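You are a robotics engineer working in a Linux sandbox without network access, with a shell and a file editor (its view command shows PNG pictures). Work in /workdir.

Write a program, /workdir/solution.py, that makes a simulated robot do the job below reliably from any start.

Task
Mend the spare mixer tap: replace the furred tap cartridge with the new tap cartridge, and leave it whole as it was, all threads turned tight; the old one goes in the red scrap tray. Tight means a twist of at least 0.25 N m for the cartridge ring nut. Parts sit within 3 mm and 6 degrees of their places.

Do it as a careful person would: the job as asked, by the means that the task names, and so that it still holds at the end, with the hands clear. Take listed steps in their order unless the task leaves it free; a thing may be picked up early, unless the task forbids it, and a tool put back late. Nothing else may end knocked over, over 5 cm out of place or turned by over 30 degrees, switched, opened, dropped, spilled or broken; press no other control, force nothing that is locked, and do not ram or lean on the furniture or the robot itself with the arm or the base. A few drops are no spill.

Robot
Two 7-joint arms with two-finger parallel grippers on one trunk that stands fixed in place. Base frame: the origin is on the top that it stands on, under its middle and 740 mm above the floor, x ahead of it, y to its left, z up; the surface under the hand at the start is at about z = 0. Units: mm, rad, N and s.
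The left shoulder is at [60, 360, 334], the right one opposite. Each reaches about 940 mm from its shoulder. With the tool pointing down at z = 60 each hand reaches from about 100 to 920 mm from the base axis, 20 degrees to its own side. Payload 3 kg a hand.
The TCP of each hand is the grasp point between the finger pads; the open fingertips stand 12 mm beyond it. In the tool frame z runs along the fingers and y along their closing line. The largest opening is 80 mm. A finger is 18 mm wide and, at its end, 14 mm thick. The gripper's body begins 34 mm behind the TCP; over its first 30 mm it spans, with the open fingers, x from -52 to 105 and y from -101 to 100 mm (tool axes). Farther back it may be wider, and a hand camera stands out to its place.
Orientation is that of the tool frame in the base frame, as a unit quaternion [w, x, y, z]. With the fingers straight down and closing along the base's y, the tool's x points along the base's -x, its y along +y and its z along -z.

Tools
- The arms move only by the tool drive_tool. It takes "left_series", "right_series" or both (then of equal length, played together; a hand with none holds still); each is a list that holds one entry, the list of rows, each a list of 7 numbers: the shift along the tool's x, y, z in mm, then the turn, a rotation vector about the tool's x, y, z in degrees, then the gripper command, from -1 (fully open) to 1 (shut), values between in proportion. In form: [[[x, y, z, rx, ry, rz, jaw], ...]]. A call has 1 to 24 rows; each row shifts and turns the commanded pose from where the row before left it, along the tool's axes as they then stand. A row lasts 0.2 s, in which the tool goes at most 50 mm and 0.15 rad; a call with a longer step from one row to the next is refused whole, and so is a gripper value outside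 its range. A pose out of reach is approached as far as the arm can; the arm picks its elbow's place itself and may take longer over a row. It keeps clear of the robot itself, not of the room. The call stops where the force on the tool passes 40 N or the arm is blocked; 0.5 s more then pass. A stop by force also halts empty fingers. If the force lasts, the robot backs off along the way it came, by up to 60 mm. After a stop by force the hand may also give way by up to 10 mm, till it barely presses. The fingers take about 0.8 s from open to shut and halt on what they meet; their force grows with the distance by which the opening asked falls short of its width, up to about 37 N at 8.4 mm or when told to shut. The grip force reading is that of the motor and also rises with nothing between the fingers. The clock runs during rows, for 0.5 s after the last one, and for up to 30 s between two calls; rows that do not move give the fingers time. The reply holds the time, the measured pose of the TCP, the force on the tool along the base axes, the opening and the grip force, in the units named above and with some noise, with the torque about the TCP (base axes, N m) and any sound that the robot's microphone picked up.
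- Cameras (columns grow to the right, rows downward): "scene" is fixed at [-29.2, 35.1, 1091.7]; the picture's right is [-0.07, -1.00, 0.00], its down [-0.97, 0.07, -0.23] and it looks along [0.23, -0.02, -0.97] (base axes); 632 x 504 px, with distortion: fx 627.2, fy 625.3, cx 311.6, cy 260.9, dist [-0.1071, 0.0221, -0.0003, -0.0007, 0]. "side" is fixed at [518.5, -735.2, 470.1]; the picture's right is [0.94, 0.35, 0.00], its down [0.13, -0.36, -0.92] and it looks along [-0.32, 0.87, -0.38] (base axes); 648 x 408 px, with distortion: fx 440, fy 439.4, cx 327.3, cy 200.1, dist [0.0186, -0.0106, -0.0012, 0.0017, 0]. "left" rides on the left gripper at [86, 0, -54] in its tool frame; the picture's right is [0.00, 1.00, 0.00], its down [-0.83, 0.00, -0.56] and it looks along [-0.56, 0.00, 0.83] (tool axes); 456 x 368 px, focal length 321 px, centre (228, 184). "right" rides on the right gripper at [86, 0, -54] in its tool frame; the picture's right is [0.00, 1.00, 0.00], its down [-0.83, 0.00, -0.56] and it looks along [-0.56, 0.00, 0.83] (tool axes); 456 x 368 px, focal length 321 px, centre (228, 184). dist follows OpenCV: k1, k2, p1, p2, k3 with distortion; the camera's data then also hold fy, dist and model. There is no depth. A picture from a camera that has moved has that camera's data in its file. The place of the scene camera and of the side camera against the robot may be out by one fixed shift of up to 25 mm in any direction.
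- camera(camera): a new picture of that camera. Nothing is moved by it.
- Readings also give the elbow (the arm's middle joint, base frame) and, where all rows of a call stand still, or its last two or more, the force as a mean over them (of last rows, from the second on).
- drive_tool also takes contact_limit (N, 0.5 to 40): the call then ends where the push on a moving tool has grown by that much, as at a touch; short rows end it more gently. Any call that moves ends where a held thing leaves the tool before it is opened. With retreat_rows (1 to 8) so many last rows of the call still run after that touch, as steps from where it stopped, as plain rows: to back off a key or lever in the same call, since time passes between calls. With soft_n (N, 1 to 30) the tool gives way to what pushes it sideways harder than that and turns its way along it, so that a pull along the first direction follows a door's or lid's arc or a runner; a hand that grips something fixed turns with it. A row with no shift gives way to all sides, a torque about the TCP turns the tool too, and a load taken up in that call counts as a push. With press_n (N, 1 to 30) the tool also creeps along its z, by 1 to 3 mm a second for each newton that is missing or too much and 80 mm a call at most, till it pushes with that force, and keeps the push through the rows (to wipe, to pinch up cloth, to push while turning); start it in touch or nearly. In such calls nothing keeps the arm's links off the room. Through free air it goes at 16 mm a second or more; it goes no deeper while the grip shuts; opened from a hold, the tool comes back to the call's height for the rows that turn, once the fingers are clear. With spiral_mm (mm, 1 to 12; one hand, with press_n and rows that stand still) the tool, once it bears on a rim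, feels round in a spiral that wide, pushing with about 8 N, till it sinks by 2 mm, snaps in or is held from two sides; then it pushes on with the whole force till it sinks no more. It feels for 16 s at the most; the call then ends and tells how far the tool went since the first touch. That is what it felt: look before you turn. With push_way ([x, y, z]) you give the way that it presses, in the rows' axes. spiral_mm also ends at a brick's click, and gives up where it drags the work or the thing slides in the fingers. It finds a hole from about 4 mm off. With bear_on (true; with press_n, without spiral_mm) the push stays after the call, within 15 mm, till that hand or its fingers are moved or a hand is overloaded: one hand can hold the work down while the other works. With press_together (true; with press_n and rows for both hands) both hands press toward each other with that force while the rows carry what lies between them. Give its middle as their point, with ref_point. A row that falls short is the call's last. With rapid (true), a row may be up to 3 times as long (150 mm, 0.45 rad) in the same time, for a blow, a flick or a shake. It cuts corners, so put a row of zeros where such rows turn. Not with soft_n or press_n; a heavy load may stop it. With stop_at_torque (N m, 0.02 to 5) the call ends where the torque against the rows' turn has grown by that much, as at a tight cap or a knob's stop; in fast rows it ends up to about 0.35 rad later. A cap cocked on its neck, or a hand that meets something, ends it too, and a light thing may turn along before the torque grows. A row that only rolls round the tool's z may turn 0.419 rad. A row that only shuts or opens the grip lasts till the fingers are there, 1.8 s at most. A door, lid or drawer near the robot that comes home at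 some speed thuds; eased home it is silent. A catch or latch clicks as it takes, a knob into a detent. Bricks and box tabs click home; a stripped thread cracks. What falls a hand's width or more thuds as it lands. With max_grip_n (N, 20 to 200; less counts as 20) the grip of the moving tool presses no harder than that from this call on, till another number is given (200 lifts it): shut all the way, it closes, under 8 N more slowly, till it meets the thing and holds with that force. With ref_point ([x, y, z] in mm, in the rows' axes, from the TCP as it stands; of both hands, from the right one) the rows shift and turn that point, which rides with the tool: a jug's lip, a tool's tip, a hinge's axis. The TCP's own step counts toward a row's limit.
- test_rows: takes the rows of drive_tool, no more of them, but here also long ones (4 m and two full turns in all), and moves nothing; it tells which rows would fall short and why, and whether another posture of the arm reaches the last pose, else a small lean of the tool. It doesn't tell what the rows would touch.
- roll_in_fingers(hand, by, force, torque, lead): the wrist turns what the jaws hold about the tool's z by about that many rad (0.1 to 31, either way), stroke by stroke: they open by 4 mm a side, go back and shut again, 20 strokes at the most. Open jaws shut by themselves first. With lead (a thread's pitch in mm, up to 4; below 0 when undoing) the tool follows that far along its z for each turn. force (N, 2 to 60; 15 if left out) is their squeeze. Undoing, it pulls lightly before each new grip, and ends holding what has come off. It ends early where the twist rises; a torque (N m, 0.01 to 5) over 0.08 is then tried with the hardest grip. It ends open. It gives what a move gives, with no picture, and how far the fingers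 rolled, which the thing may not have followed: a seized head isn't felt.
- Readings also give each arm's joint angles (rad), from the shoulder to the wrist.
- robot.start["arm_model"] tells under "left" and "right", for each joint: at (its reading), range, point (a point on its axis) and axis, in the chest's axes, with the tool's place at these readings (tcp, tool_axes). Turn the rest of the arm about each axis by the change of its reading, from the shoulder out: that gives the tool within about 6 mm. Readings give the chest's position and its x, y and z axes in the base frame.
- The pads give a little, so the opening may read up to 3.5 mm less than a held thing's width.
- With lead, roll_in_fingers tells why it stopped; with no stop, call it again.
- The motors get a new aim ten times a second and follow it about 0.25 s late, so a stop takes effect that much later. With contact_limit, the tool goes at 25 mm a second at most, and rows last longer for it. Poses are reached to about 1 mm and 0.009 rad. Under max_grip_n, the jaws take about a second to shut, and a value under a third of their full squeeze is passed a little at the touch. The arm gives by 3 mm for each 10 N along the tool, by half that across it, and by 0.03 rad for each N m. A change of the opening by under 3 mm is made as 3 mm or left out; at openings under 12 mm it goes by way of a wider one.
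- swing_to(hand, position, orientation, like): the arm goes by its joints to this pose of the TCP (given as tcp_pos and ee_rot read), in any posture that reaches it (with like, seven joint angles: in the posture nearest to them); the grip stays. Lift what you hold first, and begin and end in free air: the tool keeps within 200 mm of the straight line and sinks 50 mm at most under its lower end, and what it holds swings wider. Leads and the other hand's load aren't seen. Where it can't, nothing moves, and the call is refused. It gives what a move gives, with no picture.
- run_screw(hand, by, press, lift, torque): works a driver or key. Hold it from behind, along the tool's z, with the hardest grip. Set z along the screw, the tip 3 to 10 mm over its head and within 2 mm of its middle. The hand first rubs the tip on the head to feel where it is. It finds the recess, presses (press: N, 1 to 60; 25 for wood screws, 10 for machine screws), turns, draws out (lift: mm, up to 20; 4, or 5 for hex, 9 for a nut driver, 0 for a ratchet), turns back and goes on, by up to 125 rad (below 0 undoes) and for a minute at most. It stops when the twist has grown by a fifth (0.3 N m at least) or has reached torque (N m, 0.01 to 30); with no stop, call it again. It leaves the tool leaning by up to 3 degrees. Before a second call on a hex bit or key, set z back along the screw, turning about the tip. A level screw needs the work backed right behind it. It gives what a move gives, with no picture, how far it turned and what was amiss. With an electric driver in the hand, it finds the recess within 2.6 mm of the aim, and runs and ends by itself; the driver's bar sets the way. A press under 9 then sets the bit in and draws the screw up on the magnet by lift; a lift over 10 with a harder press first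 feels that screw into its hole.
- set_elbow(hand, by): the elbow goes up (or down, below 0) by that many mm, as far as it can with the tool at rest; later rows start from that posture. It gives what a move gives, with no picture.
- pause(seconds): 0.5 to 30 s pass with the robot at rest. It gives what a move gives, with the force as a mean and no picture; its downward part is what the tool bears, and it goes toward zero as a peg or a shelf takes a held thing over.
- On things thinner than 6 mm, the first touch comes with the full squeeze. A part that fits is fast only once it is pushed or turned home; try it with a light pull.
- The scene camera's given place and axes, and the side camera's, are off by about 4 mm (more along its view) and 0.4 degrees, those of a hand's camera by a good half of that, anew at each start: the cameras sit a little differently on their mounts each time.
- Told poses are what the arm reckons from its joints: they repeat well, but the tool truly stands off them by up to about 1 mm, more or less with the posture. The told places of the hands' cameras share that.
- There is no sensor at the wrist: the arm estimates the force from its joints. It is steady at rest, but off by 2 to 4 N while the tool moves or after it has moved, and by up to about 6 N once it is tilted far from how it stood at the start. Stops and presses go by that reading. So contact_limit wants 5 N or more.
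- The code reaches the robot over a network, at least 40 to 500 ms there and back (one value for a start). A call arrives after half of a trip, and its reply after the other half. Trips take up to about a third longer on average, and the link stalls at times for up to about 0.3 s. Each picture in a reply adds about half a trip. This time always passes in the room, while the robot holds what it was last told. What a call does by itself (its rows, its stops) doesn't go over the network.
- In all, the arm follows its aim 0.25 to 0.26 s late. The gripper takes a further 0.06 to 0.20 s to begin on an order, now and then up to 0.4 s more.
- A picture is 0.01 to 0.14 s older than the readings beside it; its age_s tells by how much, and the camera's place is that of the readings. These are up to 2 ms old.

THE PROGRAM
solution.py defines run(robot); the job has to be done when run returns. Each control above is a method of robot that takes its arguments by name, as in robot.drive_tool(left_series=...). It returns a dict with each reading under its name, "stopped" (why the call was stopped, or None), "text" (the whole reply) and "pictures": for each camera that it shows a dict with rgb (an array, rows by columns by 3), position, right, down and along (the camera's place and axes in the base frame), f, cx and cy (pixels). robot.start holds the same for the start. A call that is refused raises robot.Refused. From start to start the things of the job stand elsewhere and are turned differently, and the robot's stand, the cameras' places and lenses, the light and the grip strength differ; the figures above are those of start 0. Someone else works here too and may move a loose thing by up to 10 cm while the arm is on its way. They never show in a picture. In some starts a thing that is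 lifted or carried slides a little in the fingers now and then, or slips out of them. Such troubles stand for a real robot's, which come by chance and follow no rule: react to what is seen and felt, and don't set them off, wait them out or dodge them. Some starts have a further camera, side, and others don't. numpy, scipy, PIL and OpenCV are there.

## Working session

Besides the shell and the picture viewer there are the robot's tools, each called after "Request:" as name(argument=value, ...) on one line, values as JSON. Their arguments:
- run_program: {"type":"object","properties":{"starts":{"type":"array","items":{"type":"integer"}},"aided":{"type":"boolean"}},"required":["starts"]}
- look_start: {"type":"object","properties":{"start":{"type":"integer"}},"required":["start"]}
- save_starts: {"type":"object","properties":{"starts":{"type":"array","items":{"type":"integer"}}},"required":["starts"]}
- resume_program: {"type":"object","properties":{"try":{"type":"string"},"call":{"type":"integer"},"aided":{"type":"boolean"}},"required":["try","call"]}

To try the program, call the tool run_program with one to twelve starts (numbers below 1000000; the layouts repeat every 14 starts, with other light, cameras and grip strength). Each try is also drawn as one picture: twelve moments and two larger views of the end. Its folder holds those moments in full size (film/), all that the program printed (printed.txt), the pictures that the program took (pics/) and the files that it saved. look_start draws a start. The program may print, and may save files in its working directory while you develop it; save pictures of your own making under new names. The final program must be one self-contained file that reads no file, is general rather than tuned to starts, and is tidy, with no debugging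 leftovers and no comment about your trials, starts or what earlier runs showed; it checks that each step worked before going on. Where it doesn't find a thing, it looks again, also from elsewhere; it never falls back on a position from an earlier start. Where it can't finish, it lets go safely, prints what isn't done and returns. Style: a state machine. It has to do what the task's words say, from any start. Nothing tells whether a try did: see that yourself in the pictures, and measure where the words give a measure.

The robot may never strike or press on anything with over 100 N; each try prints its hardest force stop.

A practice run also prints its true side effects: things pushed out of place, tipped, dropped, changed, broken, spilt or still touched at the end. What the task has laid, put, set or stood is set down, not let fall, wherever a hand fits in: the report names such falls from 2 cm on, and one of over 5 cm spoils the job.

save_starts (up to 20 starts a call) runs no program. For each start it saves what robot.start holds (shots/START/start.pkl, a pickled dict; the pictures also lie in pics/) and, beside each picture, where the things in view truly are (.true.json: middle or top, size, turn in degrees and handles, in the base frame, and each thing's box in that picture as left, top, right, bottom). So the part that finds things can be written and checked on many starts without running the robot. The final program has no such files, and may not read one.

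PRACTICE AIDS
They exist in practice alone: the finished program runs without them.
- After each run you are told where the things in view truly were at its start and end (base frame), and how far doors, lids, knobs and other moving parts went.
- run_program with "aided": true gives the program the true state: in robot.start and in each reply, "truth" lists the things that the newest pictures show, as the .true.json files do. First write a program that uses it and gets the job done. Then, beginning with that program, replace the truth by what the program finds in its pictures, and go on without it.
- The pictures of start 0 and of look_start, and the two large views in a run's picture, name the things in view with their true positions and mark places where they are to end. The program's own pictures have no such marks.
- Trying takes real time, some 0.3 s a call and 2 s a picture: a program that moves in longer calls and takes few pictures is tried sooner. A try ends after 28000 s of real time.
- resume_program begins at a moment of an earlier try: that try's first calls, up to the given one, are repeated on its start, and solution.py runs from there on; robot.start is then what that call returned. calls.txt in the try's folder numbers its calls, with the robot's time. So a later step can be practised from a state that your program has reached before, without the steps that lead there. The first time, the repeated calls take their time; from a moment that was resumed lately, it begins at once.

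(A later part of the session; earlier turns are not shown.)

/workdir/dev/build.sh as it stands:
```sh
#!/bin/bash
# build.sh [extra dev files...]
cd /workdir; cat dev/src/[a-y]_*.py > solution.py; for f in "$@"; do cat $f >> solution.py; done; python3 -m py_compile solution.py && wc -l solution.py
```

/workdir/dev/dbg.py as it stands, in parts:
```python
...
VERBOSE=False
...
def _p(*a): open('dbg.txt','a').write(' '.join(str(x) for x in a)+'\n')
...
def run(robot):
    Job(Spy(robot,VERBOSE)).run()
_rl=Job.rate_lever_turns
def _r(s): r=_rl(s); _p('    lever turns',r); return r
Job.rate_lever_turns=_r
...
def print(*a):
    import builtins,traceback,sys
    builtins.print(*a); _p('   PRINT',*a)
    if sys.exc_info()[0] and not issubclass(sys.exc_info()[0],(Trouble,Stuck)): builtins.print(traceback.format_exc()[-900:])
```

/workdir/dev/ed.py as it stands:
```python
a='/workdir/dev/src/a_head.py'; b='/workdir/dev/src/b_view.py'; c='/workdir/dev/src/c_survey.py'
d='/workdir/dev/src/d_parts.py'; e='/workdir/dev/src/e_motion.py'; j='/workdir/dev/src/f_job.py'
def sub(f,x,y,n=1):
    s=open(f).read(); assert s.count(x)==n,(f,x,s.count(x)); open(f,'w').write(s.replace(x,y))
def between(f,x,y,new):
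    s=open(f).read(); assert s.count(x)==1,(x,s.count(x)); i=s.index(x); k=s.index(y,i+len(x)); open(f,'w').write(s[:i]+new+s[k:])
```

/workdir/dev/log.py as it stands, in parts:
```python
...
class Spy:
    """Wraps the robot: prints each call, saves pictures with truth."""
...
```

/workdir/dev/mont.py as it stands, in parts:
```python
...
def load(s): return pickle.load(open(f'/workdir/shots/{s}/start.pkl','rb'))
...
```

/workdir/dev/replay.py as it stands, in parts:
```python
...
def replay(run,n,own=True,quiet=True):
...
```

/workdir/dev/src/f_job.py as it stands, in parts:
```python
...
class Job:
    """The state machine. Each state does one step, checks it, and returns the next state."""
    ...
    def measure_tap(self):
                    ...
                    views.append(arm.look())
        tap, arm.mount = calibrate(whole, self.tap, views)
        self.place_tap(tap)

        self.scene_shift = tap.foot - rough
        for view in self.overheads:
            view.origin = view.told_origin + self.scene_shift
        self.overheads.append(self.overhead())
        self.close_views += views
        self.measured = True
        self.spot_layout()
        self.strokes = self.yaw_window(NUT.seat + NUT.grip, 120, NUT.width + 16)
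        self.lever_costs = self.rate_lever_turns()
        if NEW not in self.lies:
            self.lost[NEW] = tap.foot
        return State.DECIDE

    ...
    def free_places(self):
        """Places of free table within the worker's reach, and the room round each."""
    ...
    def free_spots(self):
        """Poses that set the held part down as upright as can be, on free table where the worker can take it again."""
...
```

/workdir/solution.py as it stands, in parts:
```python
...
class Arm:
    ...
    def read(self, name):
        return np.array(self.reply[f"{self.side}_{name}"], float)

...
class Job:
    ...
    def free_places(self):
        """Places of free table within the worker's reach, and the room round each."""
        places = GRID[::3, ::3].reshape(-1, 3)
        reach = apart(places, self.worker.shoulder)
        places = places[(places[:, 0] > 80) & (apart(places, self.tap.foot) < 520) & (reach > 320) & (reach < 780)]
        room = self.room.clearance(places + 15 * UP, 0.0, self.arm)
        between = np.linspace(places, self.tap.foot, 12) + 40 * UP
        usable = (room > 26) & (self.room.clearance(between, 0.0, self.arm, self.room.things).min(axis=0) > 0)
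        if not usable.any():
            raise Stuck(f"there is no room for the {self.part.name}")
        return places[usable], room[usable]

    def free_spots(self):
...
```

Request:
run_program(starts=[70,71,72,73,74,75,76,77,78,79,80,81], aided=false)

```text
start 70: the program ran to its end; ended at 594 s after 317 calls; force stops 0; side effects: none; picture: runs/053_start70/film.png
truly, at the start (base frame, mm): new tap cartridge middle [171.0, -4.0, 34.0], turned -99.0 degrees; cartridge ring nut middle [260.0, 240.0, 96.0], turned -180.0 degrees; mixer lever middle [260.0, 274.0, 129.0], turned -180.0 degrees; scrap dish top [255.0, -260.0, 4.0], turned -90.0 degrees; leaflet middle [572.0, 45.0, 133.0], turned -94.0 degrees; hobby tool box lid middle [684.0, 590.0, 167.0], turned to -0.0 degrees (shut 0.0, open 105.0)
truly, at the end (base frame, mm): new tap cartridge middle [259.0, 240.0, 95.0], turned 172.0 degrees; cartridge ring nut middle [260.0, 240.0, 96.0], turned -74.0 degrees; mixer lever middle [260.0, 274.0, 129.0], turned -180.0 degrees; furred tap cartridge middle [245.0, -264.0, 38.0], turned 138.0 degrees; scrap dish top [255.0, -260.0, 4.0], turned -90.0 degrees
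truly, parts that move: hobby tool box lid turns from 0 (shut) to 105 (open) degrees: -0 at the start, -0 to -0 on the way, -0 at the end; fourth socket switch turns from -7 (shut) to 7 (open) degrees: 7 at the start, 7 to 7 on the way, 7 at the end
The tap has its new cartridge, and the old one is in the scrap tray.

start 71: the program did not end by itself; ended at 63 s after 57 calls; force stops 0; side effects: mixer lever is still touched; picture: runs/053_start71/film.png
truly, at the start (base frame, mm): new tap cartridge middle [250.0, 476.0, 34.0], turned -90.0 degrees; cartridge ring nut middle [354.0, 339.0, 96.0], turned 135.0 degrees; mixer lever middle [377.0, 363.0, 129.0], turned 135.0 degrees; scrap dish top [162.0, 190.0, 4.0], turned 37.0 degrees; leaflet middle [380.0, 26.0, 133.0], turned -134.0 degrees
truly, at the end (base frame, mm): new tap cartridge middle [250.0, 476.0, 34.0], turned -90.0 degrees; cartridge ring nut middle [354.0, 339.0, 96.0], turned 135.0 degrees; mixer lever middle [378.0, 363.0, 163.0], turned 135.0 degrees; furred tap cartridge middle [354.0, 339.0, 95.0], turned 135.0 degrees; scrap dish top [162.0, 190.0, 4.0], turned 37.0 degrees; red scrap tray middle [162.0, 190.0, 13.0], turned 37.0 degrees; leaflet middle [380.0, 26.0, 133.0], turned -134.0 degrees; third socket switch middle [356.0, -434.0, 287.0], turned to -7.0 degrees (shut -7.0, open 7.0); fourth socket switch middle [335.0, -455.0, 287.0], turned to 7.0 degrees (shut -7.0, open 7.0)
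truly, parts that move: third socket switch turns from -7 (shut) to 7 (open) degrees: -7 at the start, -7 to -7 on the way, -7 at the end; fourth socket switch turns from -7 (shut) to 7 (open) degrees: 7 at the start, 7 to 7 on the way, 7 at the end

start 72: the program ran to its end; ended at 612 s after 372 calls; force stops 0; side effects: none; picture: runs/053_start72/film.png
truly, at the start (base frame, mm): new tap cartridge middle [336.0, 303.0, 34.0], turned -82.0 degrees; cartridge ring nut middle [210.0, 290.0, 96.0], turned 180.0 degrees; mixer lever middle [210.0, 324.0, 129.0], turned 180.0 degrees; scrap dish top [205.0, -210.0, 4.0], turned -90.0 degrees; leaflet middle [547.0, 103.0, 133.0], turned -82.0 degrees; hobby tool box lid middle [634.0, 640.0, 167.0], turned to -0.0 degrees (shut 0.0, open 105.0); third socket switch middle [758.0, -255.0, 287.0], turned to -7.0 degrees (shut -7.0, open 7.0); fourth socket switch middle [758.0, -285.0, 287.0], turned to 7.0 degrees (shut -7.0, open 7.0); hobby tool box middle [635.0, 640.0, 62.0], turned -90.0 degrees
truly, at the end (base frame, mm): new tap cartridge middle [210.0, 290.0, 95.0], turned -174.0 degrees; cartridge ring nut middle [210.0, 290.0, 96.0], turned -142.0 degrees; mixer lever middle [210.0, 324.0, 129.0], turned -180.0 degrees; furred tap cartridge middle [196.0, -213.0, 38.0], turned 97.0 degrees; scrap dish top [205.0, -210.0, 4.0], turned -90.0 degrees; fourth socket switch middle [758.0, -285.0, 287.0], turned to 7.0 degrees (shut -7.0, open 7.0); third socket switch middle [758.0, -255.0, 287.0], turned to -7.0 degrees (shut -7.0, open 7.0)
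truly, parts that move: hobby tool box lid turns from 0 (shut) to 105 (open) degrees: -0 at the start, -0 to -0 on the way, -0 at the end; third socket switch turns from -7 (shut) to 7 (open) degrees: -7 at the start, -7 to -7 on the way, -7 at the end; fourth socket switch turns from -7 (shut) to 7 (open) degrees: 7 at the start, 7 to 7 on the way, 7 at the end
The tap has its new cartridge, and the old one is in the scrap tray.

start 73: the program ran to its end; ended at 915 s after 471 calls; force stops 0; side effects: none; picture: runs/053_start73/film.png
truly, at the start (base frame, mm): new tap cartridge middle [148.0, 132.0, 34.0], turned -26.0 degrees; cartridge ring nut middle [210.0, 290.0, 96.0], turned 180.0 degrees; mixer lever middle [210.0, 324.0, 129.0], turned 180.0 degrees; scrap dish top [205.0, -210.0, 4.0], turned -90.0 degrees; hobby tool box lid middle [634.0, 640.0, 167.0], turned to -0.0 degrees (shut 0.0, open 105.0); leaflet middle [515.0, 194.0, 133.0], turned -78.0 degrees; hobby tool box middle [635.0, 640.0, 62.0], turned -90.0 degrees
truly, at the end (base frame, mm): new tap cartridge middle [209.0, 290.0, 95.0], turned 19.0 degrees; cartridge ring nut middle [210.0, 290.0, 96.0], turned -143.0 degrees; mixer lever middle [209.0, 324.0, 129.0], turned -178.0 degrees; furred tap cartridge middle [195.0, -215.0, 38.0], turned 124.0 degrees; scrap dish top [205.0, -210.0, 4.0], turned -90.0 degrees; fourth socket switch middle [758.0, -285.0, 287.0], turned to 7.0 degrees (shut -7.0, open 7.0); third socket switch middle [758.0, -255.0, 287.0], turned to -7.0 degrees (shut -7.0, open 7.0)
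truly, parts that move: hobby tool box lid turns from 0 (shut) to 105 (open) degrees: -0 at the start, -0 to -0 on the way, -0 at the end; fourth socket switch turns from -7 (shut) to 7 (open) degrees: 7 at the start, 7 to 7 on the way, 7 at the end; third socket switch turns from -7 (shut) to 7 (open) degrees: -7 at the start, -7 to -7 on the way, -7 at the end
mount: the part has slipped
Looking for the lever.
Looking for the lever.
Looking for the lever.
The tap has its new cartridge, and the old one is in the scrap tray.

start 74: the program ran to its end; ended at 708 s after 384 calls; force stops 0; side effects: none; picture: runs/053_start74/film.png
truly, at the start (base frame, mm): new tap cartridge middle [216.0, 175.0, 34.0], turned -125.0 degrees; cartridge ring nut middle [210.0, 290.0, 96.0], turned 180.0 degrees; mixer lever middle [210.0, 324.0, 129.0], turned 180.0 degrees; scrap dish top [205.0, -210.0, 4.0], turned -90.0 degrees; leaflet middle [576.0, 159.0, 133.0], turned -79.0 degrees; hobby tool box lid middle [634.0, 640.0, 167.0], turned to -0.0 degrees (shut 0.0, open 105.0); third socket switch middle [758.0, -255.0, 287.0], turned to -7.0 degrees (shut -7.0, open 7.0); fourth socket switch middle [758.0, -285.0, 287.0], turned to 7.0 degrees (shut -7.0, open 7.0)
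truly, at the end (base frame, mm): new tap cartridge middle [210.0, 290.0, 95.0], turned -94.0 degrees; cartridge ring nut middle [210.0, 290.0, 96.0], turned -135.0 degrees; mixer lever middle [210.0, 324.0, 129.0], turned 180.0 degrees; furred tap cartridge middle [201.0, -211.0, 38.0], turned 87.0 degrees; scrap dish top [205.0, -210.0, 4.0], turned -90.0 degrees; fourth socket switch middle [758.0, -285.0, 287.0], turned to 7.0 degrees (shut -7.0, open 7.0); third socket switch middle [758.0, -255.0, 287.0], turned to -7.0 degrees (shut -7.0, open 7.0)
truly, parts that move: hobby tool box lid turns from 0 (shut) to 105 (open) degrees: -0 at the start, -0 to -0 on the way, -0 at the end; third socket switch turns from -7 (shut) to 7 (open) degrees: -7 at the start, -7 to -7 on the way, -7 at the end; fourth socket switch turns from -7 (shut) to 7 (open) degrees: 7 at the start, 7 to 7 on the way, 7 at the end
The tap has its new cartridge, and the old one is in the scrap tray.

start 75: the program ran to its end; ended at 743 s after 341 calls; force stops 0; side effects: none; picture: runs/053_start75/film.png
truly, at the start (base frame, mm): new tap cartridge middle [128.0, 31.0, 34.0], turned 96.0 degrees; cartridge ring nut middle [260.0, 240.0, 96.0], turned 180.0 degrees; mixer lever middle [260.0, 274.0, 129.0], turned 180.0 degrees; scrap dish top [255.0, -260.0, 4.0], turned -90.0 degrees; leaflet middle [632.0, 127.0, 133.0], turned -105.0 degrees; third socket switch middle [808.0, -305.0, 287.0], turned to -7.0 degrees (shut -7.0, open 7.0); fourth socket switch middle [808.0, -335.0, 287.0], turned to 7.0 degrees (shut -7.0, open 7.0)
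truly, at the end (base frame, mm): new tap cartridge middle [260.0, 241.0, 95.0], turned 18.0 degrees; cartridge ring nut middle [260.0, 240.0, 97.0], turned -54.0 degrees; mixer lever middle [261.0, 274.0, 129.0], turned 179.0 degrees; furred tap cartridge middle [243.0, -266.0, 38.0], turned 146.0 degrees; scrap dish top [255.0, -260.0, 4.0], turned -90.0 degrees; fourth socket switch middle [808.0, -335.0, 287.0], turned to 7.0 degrees (shut -7.0, open 7.0); third socket switch middle [808.0, -305.0, 287.0], turned to -7.0 degrees (shut -7.0, open 7.0)
truly, parts that move: third socket switch turns from -7 (shut) to 7 (open) degrees: -7 at the start, -7 to -7 on the way, -7 at the end; fourth socket switch turns from -7 (shut) to 7 (open) degrees: 7 at the start, 7 to 7 on the way, 7 at the end; hobby tool box lid turns from 0 (shut) to 105 (open) degrees: -0 at the start, -0 to -0 on the way, -0 at the end
Looking for the new cartridge.
fetch: the fingers closed to 0 mm, not on the new cartridge
The tap has its new cartridge, and the old one is in the scrap tray.

start 76: the program ran to its end; ended at 605 s after 326 calls; force stops 0; side effects: none; picture: runs/053_start76/film.png
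truly, at the start (base frame, mm): new tap cartridge middle [193.0, -54.0, 34.0], turned -52.0 degrees; cartridge ring nut middle [260.0, 140.0, 96.0], turned -180.0 degrees; mixer lever middle [260.0, 174.0, 129.0], turned -180.0 degrees; scrap dish top [255.0, -360.0, 4.0], turned -90.0 degrees; third socket switch middle [809.0, -405.0, 287.0], turned to -7.0 degrees (shut -7.0, open 7.0); leaflet middle [564.0, 37.0, 133.0], turned -98.0 degrees; hobby tool box lid middle [684.0, 490.0, 167.0], turned to -0.0 degrees (shut 0.0, open 105.0)
truly, at the end (base frame, mm): new tap cartridge middle [259.0, 140.0, 95.0], turned 8.0 degrees; cartridge ring nut middle [260.0, 140.0, 97.0], turned -79.0 degrees; mixer lever middle [260.0, 174.0, 129.0], turned -180.0 degrees; furred tap cartridge middle [250.0, -358.0, 38.0], turned 104.0 degrees; scrap dish top [255.0, -360.0, 4.0], turned -90.0 degrees; fourth socket switch middle [809.0, -435.0, 287.0], turned to 7.0 degrees (shut -7.0, open 7.0); third socket switch middle [809.0, -405.0, 287.0], turned to -7.0 degrees (shut -7.0, open 7.0)
truly, parts that move: third socket switch turns from -7 (shut) to 7 (open) degrees: -7 at the start, -7 to -7 on the way, -7 at the end; hobby tool box lid turns from 0 (shut) to 105 (open) degrees: -0 at the start, -0 to -0 on the way, -0 at the end; fourth socket switch turns from -7 (shut) to 7 (open) degrees: 7 at the start, 7 to 7 on the way, 7 at the end
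Looking for the lever.
The tap has its new cartridge, and the old one is in the scrap tray.

start 77: the program ran to its end; ended at 619 s after 306 calls; force stops 0; side effects: none; picture: runs/053_start77/film.png
truly, at the start (base frame, mm): new tap cartridge middle [103.0, 79.0, 34.0], turned 28.0 degrees; cartridge ring nut middle [260.0, 140.0, 96.0], turned 180.0 degrees; mixer lever middle [260.0, 174.0, 129.0], turned 180.0 degrees; scrap dish top [255.0, -360.0, 4.0], turned -90.0 degrees; leaflet middle [553.0, -48.0, 133.0], turned -87.0 degrees; hobby tool box lid middle [684.0, 490.0, 167.0], turned to -0.0 degrees (shut 0.0, open 105.0); third socket switch middle [808.0, -405.0, 287.0], turned to -7.0 degrees (shut -7.0, open 7.0); fourth socket switch middle [808.0, -435.0, 287.0], turned to 7.0 degrees (shut -7.0, open 7.0); hobby tool box middle [685.0, 490.0, 62.0], turned -90.0 degrees
truly, at the end (base frame, mm): new tap cartridge middle [260.0, 141.0, 95.0], turned -108.0 degrees; cartridge ring nut middle [260.0, 140.0, 96.0], turned -60.0 degrees; mixer lever middle [260.0, 174.0, 129.0], turned 180.0 degrees; furred tap cartridge middle [245.0, -356.0, 38.0], turned 118.0 degrees; scrap dish top [255.0, -360.0, 4.0], turned -90.0 degrees; fourth socket switch middle [808.0, -435.0, 287.0], turned to 7.0 degrees (shut -7.0, open 7.0); third socket switch middle [808.0, -405.0, 287.0], turned to -7.0 degrees (shut -7.0, open 7.0)
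truly, parts that move: hobby tool box lid turns from 0 (shut) to 105 (open) degrees: -0 at the start, -0 to -0 on the way, -0 at the end; third socket switch turns from -7 (shut) to 7 (open) degrees: -7 at the start, -7 to -7 on the way, -7 at the end; fourth socket switch turns from -7 (shut) to 7 (open) degrees: 7 at the start, 7 to 7 on the way, 7 at the end
The tap has its new cartridge, and the old one is in the scrap tray.

start 78: the program ran to its end; ended at 611 s after 360 calls; force stops 0; side effects: none; picture: runs/053_start78/film.png
truly, at the start (base frame, mm): new tap cartridge middle [138.0, 120.0, 34.0], turned 155.0 degrees; cartridge ring nut middle [260.0, 240.0, 96.0], turned 180.0 degrees; mixer lever middle [260.0, 274.0, 129.0], turned 180.0 degrees; scrap dish top [255.0, -260.0, 4.0], turned -90.0 degrees; leaflet middle [560.0, 53.0, 133.0], turned -83.0 degrees; hobby tool box lid middle [684.0, 590.0, 167.0], turned to -0.0 degrees (shut 0.0, open 105.0); hobby tool box middle [685.0, 590.0, 62.0], turned -90.0 degrees; third socket switch middle [808.0, -305.0, 287.0], turned to -7.0 degrees (shut -7.0, open 7.0)
truly, at the end (base frame, mm): new tap cartridge middle [260.0, 240.0, 95.0], turned 156.0 degrees; cartridge ring nut middle [260.0, 240.0, 96.0], turned -67.0 degrees; mixer lever middle [260.0, 274.0, 129.0], turned -179.0 degrees; furred tap cartridge middle [244.0, -263.0, 38.0], turned -178.0 degrees; scrap dish top [255.0, -260.0, 4.0], turned -90.0 degrees; fourth socket switch middle [808.0, -335.0, 287.0], turned to 7.0 degrees (shut -7.0, open 7.0); third socket switch middle [808.0, -305.0, 287.0], turned to -7.0 degrees (shut -7.0, open 7.0)
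truly, parts that move: hobby tool box lid turns from 0 (shut) to 105 (open) degrees: -0 at the start, -0 to -0 on the way, -0 at the end; third socket switch turns from -7 (shut) to 7 (open) degrees: -7 at the start, -7 to -7 on the way, -7 at the end; fourth socket switch turns from -7 (shut) to 7 (open) degrees: 7 at the start, 7 to 7 on the way, 7 at the end
fetch: the part has slipped
Looking for the old cartridge.
The tap has its new cartridge, and the old one is in the scrap tray.

start 79: the program ran to its end; ended at 629 s after 312 calls; force stops 0; side effects: none; picture: runs/053_start79/film.png
truly, at the start (base frame, mm): new tap cartridge middle [385.0, 228.0, 34.0], turned -133.0 degrees; cartridge ring nut middle [260.0, 140.0, 96.0], turned -180.0 degrees; mixer lever middle [260.0, 174.0, 129.0], turned -180.0 degrees; scrap dish top [185.0, -42.0, 4.0], turned -96.0 degrees; leaflet middle [619.0, 42.0, 133.0], turned -107.0 degrees; hobby tool box lid middle [684.0, 490.0, 167.0], turned to -0.0 degrees (shut 0.0, open 105.0); hobby tool box middle [685.0, 490.0, 62.0], turned -90.0 degrees
truly, at the end (base frame, mm): new tap cartridge middle [260.0, 140.0, 95.0], turned 122.0 degrees; cartridge ring nut middle [260.0, 140.0, 96.0], turned -49.0 degrees; mixer lever middle [259.0, 174.0, 129.0], turned -179.0 degrees; furred tap cartridge middle [190.0, -38.0, 38.0], turned 143.0 degrees; scrap dish top [185.0, -42.0, 4.0], turned -96.0 degrees; fourth socket switch middle [809.0, -435.0, 287.0], turned to 7.0 degrees (shut -7.0, open 7.0); third socket switch middle [809.0, -405.0, 287.0], turned to -7.0 degrees (shut -7.0, open 7.0)
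truly, parts that move: hobby tool box lid turns from 0 (shut) to 105 (open) degrees: -0 at the start, -0 to -0 on the way, -0 at the end; fourth socket switch turns from -7 (shut) to 7 (open) degrees: 7 at the start, 7 to 7 on the way, 7 at the end; third socket switch turns from -7 (shut) to 7 (open) degrees: -7 at the start, -7 to -7 on the way, -7 at the end
The tap has its new cartridge, and the old one is in the scrap tray.

start 80: the program ran to its end; ended at 577 s after 312 calls; force stops 0; side effects: none; picture: runs/053_start80/film.png
truly, at the start (base frame, mm): new tap cartridge middle [190.0, 71.0, 34.0], turned 102.0 degrees; cartridge ring nut middle [260.0, 240.0, 96.0], turned 180.0 degrees; mixer lever middle [260.0, 274.0, 129.0], turned 180.0 degrees; scrap dish top [255.0, -260.0, 4.0], turned -90.0 degrees; leaflet middle [551.0, 40.0, 133.0], turned -93.0 degrees; hobby tool box lid middle [684.0, 590.0, 167.0], turned to -0.0 degrees (shut 0.0, open 105.0); hobby tool box middle [685.0, 590.0, 62.0], turned -90.0 degrees
truly, at the end (base frame, mm): new tap cartridge middle [260.0, 240.0, 95.0], turned 104.0 degrees; cartridge ring nut middle [260.0, 240.0, 96.0], turned -73.0 degrees; mixer lever middle [260.0, 274.0, 129.0], turned 179.0 degrees; furred tap cartridge middle [242.0, -264.0, 38.0], turned 142.0 degrees; scrap dish top [255.0, -260.0, 4.0], turned -90.0 degrees; fourth socket switch middle [808.0, -335.0, 287.0], turned to 7.0 degrees (shut -7.0, open 7.0); third socket switch middle [808.0, -305.0, 287.0], turned to -7.0 degrees (shut -7.0, open 7.0)
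truly, parts that move: hobby tool box lid turns from 0 (shut) to 105 (open) degrees: -0 at the start, -0 to -0 on the way, -0 at the end; fourth socket switch turns from -7 (shut) to 7 (open) degrees: 7 at the start, 7 to 7 on the way, 7 at the end; third socket switch turns from -7 (shut) to 7 (open) degrees: -7 at the start, -7 to -7 on the way, -7 at the end
The tap has its new cartridge, and the old one is in the scrap tray.

start 81: the program did not end by itself; ended at 57 s after 59 calls; force stops 0; side effects: mixer lever is still touched; picture: runs/053_start81/film.png
truly, at the start (base frame, mm): new tap cartridge middle [280.0, 215.0, 34.0], turned -126.0 degrees; cartridge ring nut middle [354.0, 339.0, 96.0], turned 135.0 degrees; mixer lever middle [377.0, 363.0, 129.0], turned 135.0 degrees; scrap dish top [158.0, 157.0, 4.0], turned -112.0 degrees; leaflet middle [417.0, 32.0, 133.0], turned -151.0 degrees
truly, at the end (base frame, mm): new tap cartridge middle [280.0, 215.0, 34.0], turned -126.0 degrees; cartridge ring nut middle [354.0, 339.0, 96.0], turned 135.0 degrees; mixer lever middle [377.0, 363.0, 163.0], turned 135.0 degrees; furred tap cartridge middle [354.0, 339.0, 95.0], turned 135.0 degrees; scrap dish top [158.0, 157.0, 4.0], turned -112.0 degrees; red scrap tray middle [158.0, 157.0, 13.0], turned -112.0 degrees; leaflet middle [417.0, 32.0, 133.0], turned -151.0 degrees; third socket switch middle [356.0, -434.0, 287.0], turned to -7.0 degrees (shut -7.0, open 7.0); fourth socket switch middle [335.0, -455.0, 287.0], turned to 7.0 degrees (shut -7.0, open 7.0)
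truly, parts that move: third socket switch turns from -7 (shut) to 7 (open) degrees: -7 at the start, -7 to -7 on the way, -7 at the end; fourth socket switch turns from -7 (shut) to 7 (open) degrees: 7 at the start, 7 to 7 on the way, 7 at the end
```

```bash
cd /workdir; ls -la runs/053_start71; tail -5 runs/053_start71/printed.txt; tail -8 runs/053_start71/dbg.txt | cut -c1-200; tail -4 runs/053_start71/calls.txt | cut -c1-200; tail -5 runs/053_start81/dbg.txt | cut -c1-200; free -m; nproc; cat /sys/fs/cgroup/memory.max /sys/fs/cgroup/memory.events 2>/dev/null; dmesg 2>/dev/null | tail -5; cat dev/replay.py
```

```text
total 9944
drwxr-xr-x   4 agent agent    4096 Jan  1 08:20 .
drwxr-xr-x 141 agent agent    4096 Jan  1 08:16 ..
-rw-r--r--   1 agent agent    1097 Jan  1  1970 calls.txt
-rw-r--r--   1 agent agent    2515 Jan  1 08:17 dbg.txt
drwxr-xr-x   2 agent agent    4096 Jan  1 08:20 film
-rw-r--r--   1 agent agent 1295756 Jan  1  1970 film.png
-rw-r--r--   1 agent agent 2975185 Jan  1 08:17 log.pkl
drwxr-xr-x   2 agent agent    4096 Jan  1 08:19 pics
-rw-r--r--   1 agent agent       0 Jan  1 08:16 printed.txt
-rw-r--r--   1 agent agent 5776396 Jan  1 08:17 replay.pkl
-rw-r--r--   1 agent agent  101460 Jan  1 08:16 solution.py
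    53 see_on_tap  [353.6 337.8 113.5] 45.2 share 0.41
    53 see_again True lever [353.6 337.8 113.5] h45 t0 share 0.41
  54 drive l t58 [353.4 337.5 128.4] 57.2 -0.1 F[ 0.6  0.1 -0.3] Mz0.12 o68.1 g0 q3 0.7  
  55 drive l t60 [352.5 338.1 128.2] 57.2 -0.1 F[-1.3  1.8  0.2] Mz0.15 o41.4 g37 q3 0.7  
  56 drive l t63 [353.4 337.7 161.6] 57.2 -0.1 F[ 0.9  0.3 -2.6] Mz-0.18 o41.4 g37 q3 0.6  ['heard: pop']
  57 pic left ['lift', 'fetch'] 
    57 see_held  [-0.4 -0.9 15.2] up -0.1 share -0.02
57 t63 PARK lever left
54 57.5 s drive_tool
55 59.9 s drive_tool
56 62.6 s drive_tool
57 62.7 s camera
  57 drive l t55 [354.3 340.1 127.6] 44.9 0.0 F[1.1 0.1 1.1] Mz0.01 o42.0 g40 q3 0.7  
  58 drive l t57 [353.9 339.8 161.2] 44.9 0.0 F[ 0.3  0.  -2.7] Mz-0.21 o42.0 g39 q3 0.6  ['heard: pop']
  59 pic left ['lift', 'fetch'] 
    59 see_held  [ 0.6  0.1 13.3] up 0.0 share 0.01
59 t57 PARK lever left
               total        used        free      shared  buff/cache   available
Mem:            3984         316        3581          13         311        3667
Swap:              0           0           0
2
"""replay a run's recorded replies through its own (or the present) program, up to call n; returns the Job"""
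import pickle,glob,cv2,numpy as np,os,sys
class End(BaseException): pass
def replay(run,n,own=True,quiet=True):
    d=glob.glob(f'/workdir/runs/{run}*')[0]; G={'__name__':'sol'}
    exec(open(d+'/solution.py' if own else '/workdir/solution.py').read(),G); G['OFFLINE']=True
    G['_p']=(lambda *a:None) if quiet else print
    f=open(d+'/replay.pkl','rb')
    class R:
        start=pickle.load(f); k=0
        class Refused(Exception): pass
        def __getattr__(s,name):
            def call(**kw):
                if s.k>=n:
                    if s.free: return {}
                    raise End
                nm,k0,r=pickle.load(f); s.k+=1
                assert nm==name,(s.k,nm,name)
                for p in r['pictures'].values(): p['rgb']=cv2.imdecode(p['rgb'],1)
                return r
            return call
    r=R(); r.free=False; jobs=[]; init=G['Job'].__init__
    def ini(s,robot): jobs.append(s); init(s,robot)
    G['Job'].__init__=ini
    try: G['run'](r)
    except End: pass
    r.free=True
    return jobs[0],G
```

```bash
cd /workdir/dev; cat > t40.py <<'EOF'
import sys,resource,time,tracemalloc
from replay import replay
run,n=sys.argv[1],int(sys.argv[2])
t=time.time(); J,G=replay(run,n,own=len(sys.argv)<4); print('replay',time.time()-t,'s; peak MB',resource.getrusage(0).ru_maxrss/1024)
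tracemalloc.start(); t=time.time(); p,r=J.free_places(); print(len(p),'places'); J.free_spots(); print('free_spots',time.time()-t,'s', tracemalloc.get_traced_memory()[1]/1e6,'MB')
EOF
python3 t40.py 053_start71 57; grep -m1 -B1 'PARK lever' ../runs/053_start70/dbg.txt | tail -1
```

```text
replay 33.00153088569641 s; peak MB 875.82421875
1953 places
free_spots 15.25694489479065 s 673.700763 MB
64 t121 PARK lever right
```

```bash
cd /workdir/dev; cat > /tmp/x.py <<'EOF'
from ed import *
sub(j, '''        return places[usable], room[usable]
''', '''        every = usable.sum() // 400 + 1
        return places[usable][::every], room[usable][::every]
''', 1)
sub(j, '"""Places of free table within the worker\'s reach, and the room round each."""', '"""Up to 400 places of free table within the worker\'s reach, and the room round each."""', 1)
EOF
PYTHONPATH=. python3 /tmp/x.py; cat > t41.py <<'EOF'
"""peak memory and longest computing gap between calls, in a replay"""
import sys,resource,time,pickle,glob,cv2,io,contextlib
run=sys.argv[1]; d=glob.glob(f'/workdir/runs/{run}*')[0]; G={'__name__':'sol'}
exec(open(d+'/solution.py').read(),G); G['OFFLINE']=True; G['_p']=lambda *a:None
f=open(d+'/replay.pkl','rb'); gaps=[]
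class End(BaseException): pass
class R:
    start=pickle.load(f); k=0; t=time.process_time(); m=0
    class Refused(Exception): pass
    def __getattr__(s,name):
        def call(**kw):
            st=[]; fr=sys._getframe(2)
            while fr and len(st)<5: st.append(fr.f_code.co_name); fr=fr.f_back
            m=resource.getrusage(0).ru_maxrss//1024
            gaps.append((round(time.process_time()-s.t,1),s.k,m,m-s.m,st)); s.m=m
            try: nm,k0,r=pickle.load(f)
            except EOFError: raise End
            s.k+=1; assert nm==name,(s.k,nm,name)
            for p in r['pictures'].values(): p['rgb']=cv2.imdecode(p['rgb'],1)
            s.t=time.process_time()
            return r
        return call
try:
    with contextlib.redirect_stdout(io.StringIO()): G['run'](R())
except End: pass
print(run,'total',round(sum(g[0] for g in gaps)),'s'); 
for g in gaps:
    if g[0]>4 or g[3]>25: print(g)
EOF
python3 t41.py 053_start73 & python3 t41.py 053_start79; wait
```

```text
053_start79 total 60 s
(1.5, 0, 212, 212, ['can_follow', 'travel', 'reach', 'put_away', 'survey'])
(1.6, 13, 249, 37, ['can_follow', 'travel', 'survey', 'g', 'run'])
(6.9, 21, 256, 0, ['can_follow', 'can_turn', 'yaw_window', '_y', 'measure_tap'])
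(3.0, 42, 309, 53, ['can_follow', 'can_turn', 'yaw_window', '_y', 'measure_tap'])
(9.7, 59, 590, 281, ['can_follow', 'travel', 'reach', 'park', 'g'])
(9.8, 126, 590, 0, ['call', 'raise_elbow', 'reach', 'park', 'g'])
053_start73 total 117 s
(1.6, 0, 212, 212, ['can_follow', 'travel', 'reach', 'put_away', 'survey'])
(1.7, 14, 249, 37, ['can_follow', 'travel', 'survey', 'g', 'run'])
(6.4, 22, 255, 0, ['can_follow', 'can_turn', 'yaw_window', '_y', 'measure_tap'])
(2.8, 52, 308, 53, ['can_follow', 'can_turn', 'yaw_window', '_y', 'measure_tap'])
(7.2, 74, 495, 187, ['can_follow', 'travel', 'reach', 'park', 'g'])
(6.7, 171, 495, 0, ['call', 'raise_elbow', 'reach', 'park', 'g'])
(10.6, 372, 495, 0, ['call', 'drive', 'jaws', 'reach_by_either', 'look_at'])
(5.4, 377, 495, 0, ['call', 'drive', 'jaws', 'reach_by_either', 'fetch'])
(7.7, 390, 552, 57, ['can_follow', 'travel', 'reach', 'park', 'g'])
(5.0, 402, 552, 0, ['call', 'drive', 'jaws', 'reach_by_either', 'look_at'])
(5.9, 406, 552, 0, ['call', 'drive', 'jaws', 'reach_by_either', 'fetch'])
(7.9, 418, 562, 10, ['call', 'raise_elbow', 'reach', 'park', 'g'])
(13.9, 432, 562, 0, ['call', 'drive', 'jaws', 'reach_by_either', 'look_at'])
(6.8, 436, 562, 0, ['call', 'drive', 'jaws', 'reach_by_either', 'fetch'])
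```

```bash
cd /workdir/dev; cat > /tmp/x.py <<'EOF'
from ed import *
sub(j, '''        self.close_views += views
        lies = [guess''', '''        self.close_views[10:] = self.close_views[10:][-4:] + views
        lies = [guess''', 1)
EOF
PYTHONPATH=. python3 /tmp/x.py; python3 - <<'EOF'
p='/workdir/dev/dbg.py'; s=open(p).read()
s=s.replace("    Job(Spy(robot,VERBOSE)).run()\n","    Job(Spy(robot,VERBOSE)).run()\n    import resource; _p('PEAK MB',resource.getrusage(0).ru_maxrss//1024,resource.getrlimit(resource.RLIMIT_AS))\n")
open(p,'w').write(s)
EOF
cd ..; dev/build.sh dev/log.py dev/dbg.py; for s in 73 75 76 78; do echo == $s; grep -v -E '^  [0-9]+ (drive|pic|set_e|swing|test)' runs/053_start$s/dbg.txt | grep -A12 -B3 -m1 'PRINT' | cut -c1-130; done
```

```text
1996 solution.py
== 73
    357 see_again True lever [282.8 121.2   0. ] h6 t0 share 0.39
    361 see_held  [-0.6 -0.5 14.2] up -0.2 share 0.10
361 t689 MOUNT lever right
   PRINT mount: the part has slipped
363 t692 RECOVER lever right
   PRINT Looking for the lever.
367 t698 SEARCH lever right
    372 guesses  [([185.0, 147.0, 27.0], 177), ([445.0, 132.0, 27.0], 177)] share 0.01
    377 confirm  lever [183.4 147.6  27.4] h-22 t177 share 0.46
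377 t717 FETCH lever right
    382 see_again True lever [184.8 147.7  27.4] h-23 t177 share 0.47
    386 see_again True lever [184.8 147.1  27.4] h-25 t177 share 0.33
    390 see_held  [-1.1 -0.6 -2.4] up -169.0 share 0.06
390 t742 MOUNT lever right
390 t742 PARK lever right
    394 see_held  [-1.1 -0.6 -2.4] up -169.0 share 0.31
== 75
164 t376 FETCH new cartridge right
    169 see_again True new cartridge [127.6  31.5   0. ] h-0 t0 share 0.51
    171 see_again True new cartridge [127.6  31.6   0. ] h0 t0 share 0.49
   PRINT Looking for the new cartridge.
   PRINT fetch: the fingers closed to 0 mm, not on the new cartridge
173 t398 RECOVER new cartridge right
177 t406 SEARCH new cartridge right
    181 guesses  [([143.0, 48.0, 0.0], 0), ([143.0, 48.0, 0.0], 0)] share 0.47
    185 confirm  new cartridge [143.4  47.7   0. ] h0 t0 share 0.46
185 t420 FETCH new cartridge right
    189 see_again True new cartridge [142.9  48.1   0. ] h0 t0 share 0.54
    193 see_again True new cartridge [142.8  48.    0. ] h-0 t0 share 0.55
    198 see_held  [-0.1 -0.8 50.5] up -0.3 share 0.29
198 t454 MOUNT new cartridge right
    202 see_held  [-0.1  0.1 50.9] up 0.2 share 0.49
    215 see_on_tap  [260.  240.2  62. ] 89.8 share 0.50
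== 76
    275 check_seat True  share 0.52
275 t518 FETCH lever right
    279 see_again False lever [357.1 326.1   0. ] h-268 t0 share 0.02
   PRINT Looking for the lever.
280 t524 SEARCH lever right
    285 guesses  [([422.0, 336.0, 0.0], 0), ([494.0, 238.0, 27.0], 177)] share -0.00
    291 confirm  lever [423.7 335.8   0. ] h80 t0 share 0.42
291 t545 FETCH lever right
    295 see_again True lever [423.1 337.4   0. ] h80 t0 share 0.38
    297 see_again True lever [424.6 334.5   0. ] h79 t0 share 0.43
    301 see_held  [ 2.8  0.9 14. ] up 11.7 share 0.06
301 t567 MOUNT lever right
    306 see_held  [ 2.8  0.9 14. ] up 11.7 share 0.02
    321 see_on_tap  [259.1 139.7 113. ] -269.6 share 0.39
    321 check_seat True  share 0.39
321 t596 INSPECT  right
== 78
142 t258 FETCH old cartridge right
    148 see_on_tap  [260.  240.7  61.5] -269.6 share 0.52
    148 see_again True old cartridge [259.9 240.6  61. ] h-270 t0 share 0.52
   PRINT fetch: the part has slipped
151 t274 RECOVER old cartridge right
152 t275 RESCUE old cartridge right
   PRINT Looking for the old cartridge.
161 t288 SEARCH old cartridge right
    165 guesses  [([332.0, -81.0, 0.0], 0), ([503.0, -163.0, 17.0], 90)] share 0.14
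    169 confirm   share -0.01
    176 confirm   share 0.05
    185 guesses  [([405.0, -31.0, 0.0], 0)] share 0.05
    189 confirm  old cartridge [403.4 -32.5   2.2] h-1 t1 share 0.42
189 t327 FETCH old cartridge right
    193 see_again True old cartridge [402.5 -33.4   2.2] h1 t1 share 0.40
    195 see_again True old cartridge [401.9 -33.6   2.2] h1 t1 share 0.38
```

Request:
run_program(starts=[71,81,82,83], aided=false)

```text
start 71: the program ran to its end; ended at 300 s after 190 calls; force stops 0; side effects: none; picture: runs/054_start71/film.png
truly, at the start (base frame, mm): new tap cartridge middle [250.0, 476.0, 34.0], turned -90.0 degrees; cartridge ring nut middle [354.0, 339.0, 96.0], turned 135.0 degrees; mixer lever middle [377.0, 363.0, 129.0], turned 135.0 degrees; scrap dish top [162.0, 190.0, 4.0], turned 37.0 degrees; leaflet middle [380.0, 26.0, 133.0], turned -134.0 degrees
truly, at the end (base frame, mm): new tap cartridge middle [250.0, 476.0, 34.0], turned -90.0 degrees; cartridge ring nut middle [595.0, 389.0, 13.0], turned -113.0 degrees; mixer lever middle [470.0, 561.0, 16.0], turned 118.0 degrees; furred tap cartridge middle [355.0, 520.0, 34.0], turned 113.0 degrees; scrap dish top [162.0, 190.0, 4.0], turned 37.0 degrees; third socket switch middle [356.0, -434.0, 287.0], turned to -7.0 degrees (shut -7.0, open 7.0); fourth socket switch middle [335.0, -455.0, 287.0], turned to 7.0 degrees (shut -7.0, open 7.0); leaflet middle [380.0, 26.0, 133.0], turned -134.0 degrees
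truly, parts that move: third socket switch turns from -7 (shut) to 7 (open) degrees: -7 at the start, -7 to -7 on the way, -7 at the end; fourth socket switch turns from -7 (shut) to 7 (open) degrees: 7 at the start, 7 to 7 on the way, 7 at the end; hobby tool box lid turns from 0 (shut) to 105 (open) degrees: -0 at the start, -0 to -0 on the way, -0 at the end
scrap: the old cartridge has touched something on its way down
Giving up: the scrap tray is out of reach.
Not done: the old cartridge is not in the tray; the new cartridge is not fitted; the ring nut is not fitted; the lever is not fitted

start 81: the program ran to its end; ended at 470 s after 316 calls; force stops 0; side effects: none; picture: runs/054_start81/film.png
truly, at the start (base frame, mm): new tap cartridge middle [280.0, 215.0, 34.0], turned -126.0 degrees; cartridge ring nut middle [354.0, 339.0, 96.0], turned 135.0 degrees; mixer lever middle [377.0, 363.0, 129.0], turned 135.0 degrees; scrap dish top [158.0, 157.0, 4.0], turned -112.0 degrees; leaflet middle [417.0, 32.0, 133.0], turned -151.0 degrees
truly, at the end (base frame, mm): new tap cartridge middle [354.0, 339.0, 95.0], turned -81.0 degrees; cartridge ring nut middle [354.0, 339.0, 96.0], turned -121.0 degrees; mixer lever middle [377.0, 363.0, 129.0], turned 135.0 degrees; furred tap cartridge middle [160.0, 162.0, 38.0], turned 72.0 degrees; scrap dish top [158.0, 157.0, 4.0], turned -112.0 degrees; third socket switch middle [356.0, -434.0, 287.0], turned to -7.0 degrees (shut -7.0, open 7.0); leaflet middle [417.0, 32.0, 133.0], turned -151.0 degrees; fourth socket switch middle [335.0, -455.0, 287.0], turned to 7.0 degrees (shut -7.0, open 7.0)
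truly, parts that move: third socket switch turns from -7 (shut) to 7 (open) degrees: -7 at the start, -7 to -7 on the way, -7 at the end; fourth socket switch turns from -7 (shut) to 7 (open) degrees: 7 at the start, 7 to 7 on the way, 7 at the end; hobby tool box lid turns from 0 (shut) to 105 (open) degrees: -0 at the start, -0 to -0 on the way, -0 at the end
The tap has its new cartridge, and the old one is in the scrap tray.

start 82: the program ran to its end; ended at 790 s after 436 calls; force stops 0; side effects: none; picture: runs/054_start82/film.png
truly, at the start (base frame, mm): new tap cartridge middle [206.0, 60.0, 34.0], turned -70.0 degrees; cartridge ring nut middle [210.0, 290.0, 96.0], turned 180.0 degrees; mixer lever middle [210.0, 324.0, 129.0], turned 180.0 degrees; scrap dish top [205.0, -210.0, 4.0], turned -90.0 degrees; leaflet middle [552.0, 187.0, 133.0], turned -91.0 degrees; hobby tool box lid middle [634.0, 640.0, 167.0], turned to -0.0 degrees (shut 0.0, open 105.0); hobby tool box middle [635.0, 640.0, 62.0], turned -90.0 degrees
truly, at the end (base frame, mm): new tap cartridge middle [210.0, 290.0, 95.0], turned -23.0 degrees; cartridge ring nut middle [210.0, 290.0, 96.0], turned -139.0 degrees; mixer lever middle [210.0, 324.0, 129.0], turned 180.0 degrees; furred tap cartridge middle [200.0, -215.0, 38.0], turned 106.0 degrees; scrap dish top [205.0, -210.0, 4.0], turned -90.0 degrees; fourth socket switch middle [758.0, -285.0, 287.0], turned to 7.0 degrees (shut -7.0, open 7.0); third socket switch middle [758.0, -255.0, 287.0], turned to -7.0 degrees (shut -7.0, open 7.0)
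truly, parts that move: hobby tool box lid turns from 0 (shut) to 105 (open) degrees: -0 at the start, -0 to -0 on the way, -0 at the end; fourth socket switch turns from -7 (shut) to 7 (open) degrees: 7 at the start, 7 to 7 on the way, 7 at the end; third socket switch turns from -7 (shut) to 7 (open) degrees: -7 at the start, -7 to -7 on the way, -7 at the end
park: the part has slipped
Looking for the lever.
The tap has its new cartridge, and the old one is in the scrap tray.

start 83: the program ran to its end; ended at 607 s after 375 calls; force stops 0; side effects: none; picture: runs/054_start83/film.png
truly, at the start (base frame, mm): new tap cartridge middle [131.0, 57.0, 34.0], turned -92.0 degrees; cartridge ring nut middle [210.0, 240.0, 96.0], turned -180.0 degrees; mixer lever middle [210.0, 274.0, 129.0], turned -180.0 degrees; scrap dish top [205.0, -260.0, 4.0], turned -90.0 degrees; hobby tool box lid middle [634.0, 590.0, 167.0], turned to -0.0 degrees (shut 0.0, open 105.0); leaflet middle [552.0, 53.0, 133.0], turned -94.0 degrees; hobby tool box middle [635.0, 590.0, 62.0], turned -90.0 degrees
truly, at the end (base frame, mm): new tap cartridge middle [210.0, 240.0, 95.0], turned 147.0 degrees; cartridge ring nut middle [210.0, 240.0, 96.0], turned -167.0 degrees; mixer lever middle [210.0, 274.0, 129.0], turned -180.0 degrees; furred tap cartridge middle [196.0, -265.0, 38.0], turned 111.0 degrees; scrap dish top [205.0, -260.0, 4.0], turned -90.0 degrees
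truly, parts that move: hobby tool box lid turns from 0 (shut) to 105 (open) degrees: -0 at the start, -0 to -0 on the way, -0 at the end; fourth socket switch turns from -7 (shut) to 7 (open) degrees: 7 at the start, 7 to 7 on the way, 7 at the end; third socket switch turns from -7 (shut) to 7 (open) degrees: -7 at the start, -7 to -7 on the way, -7 at the end
park: the lever has touched something on its way down
park: the part has slipped
Looking for the lever.
fetch: the part has slipped
Looking for the ring nut.
The tap has its new cartridge, and the old one is in the scrap tray.
```

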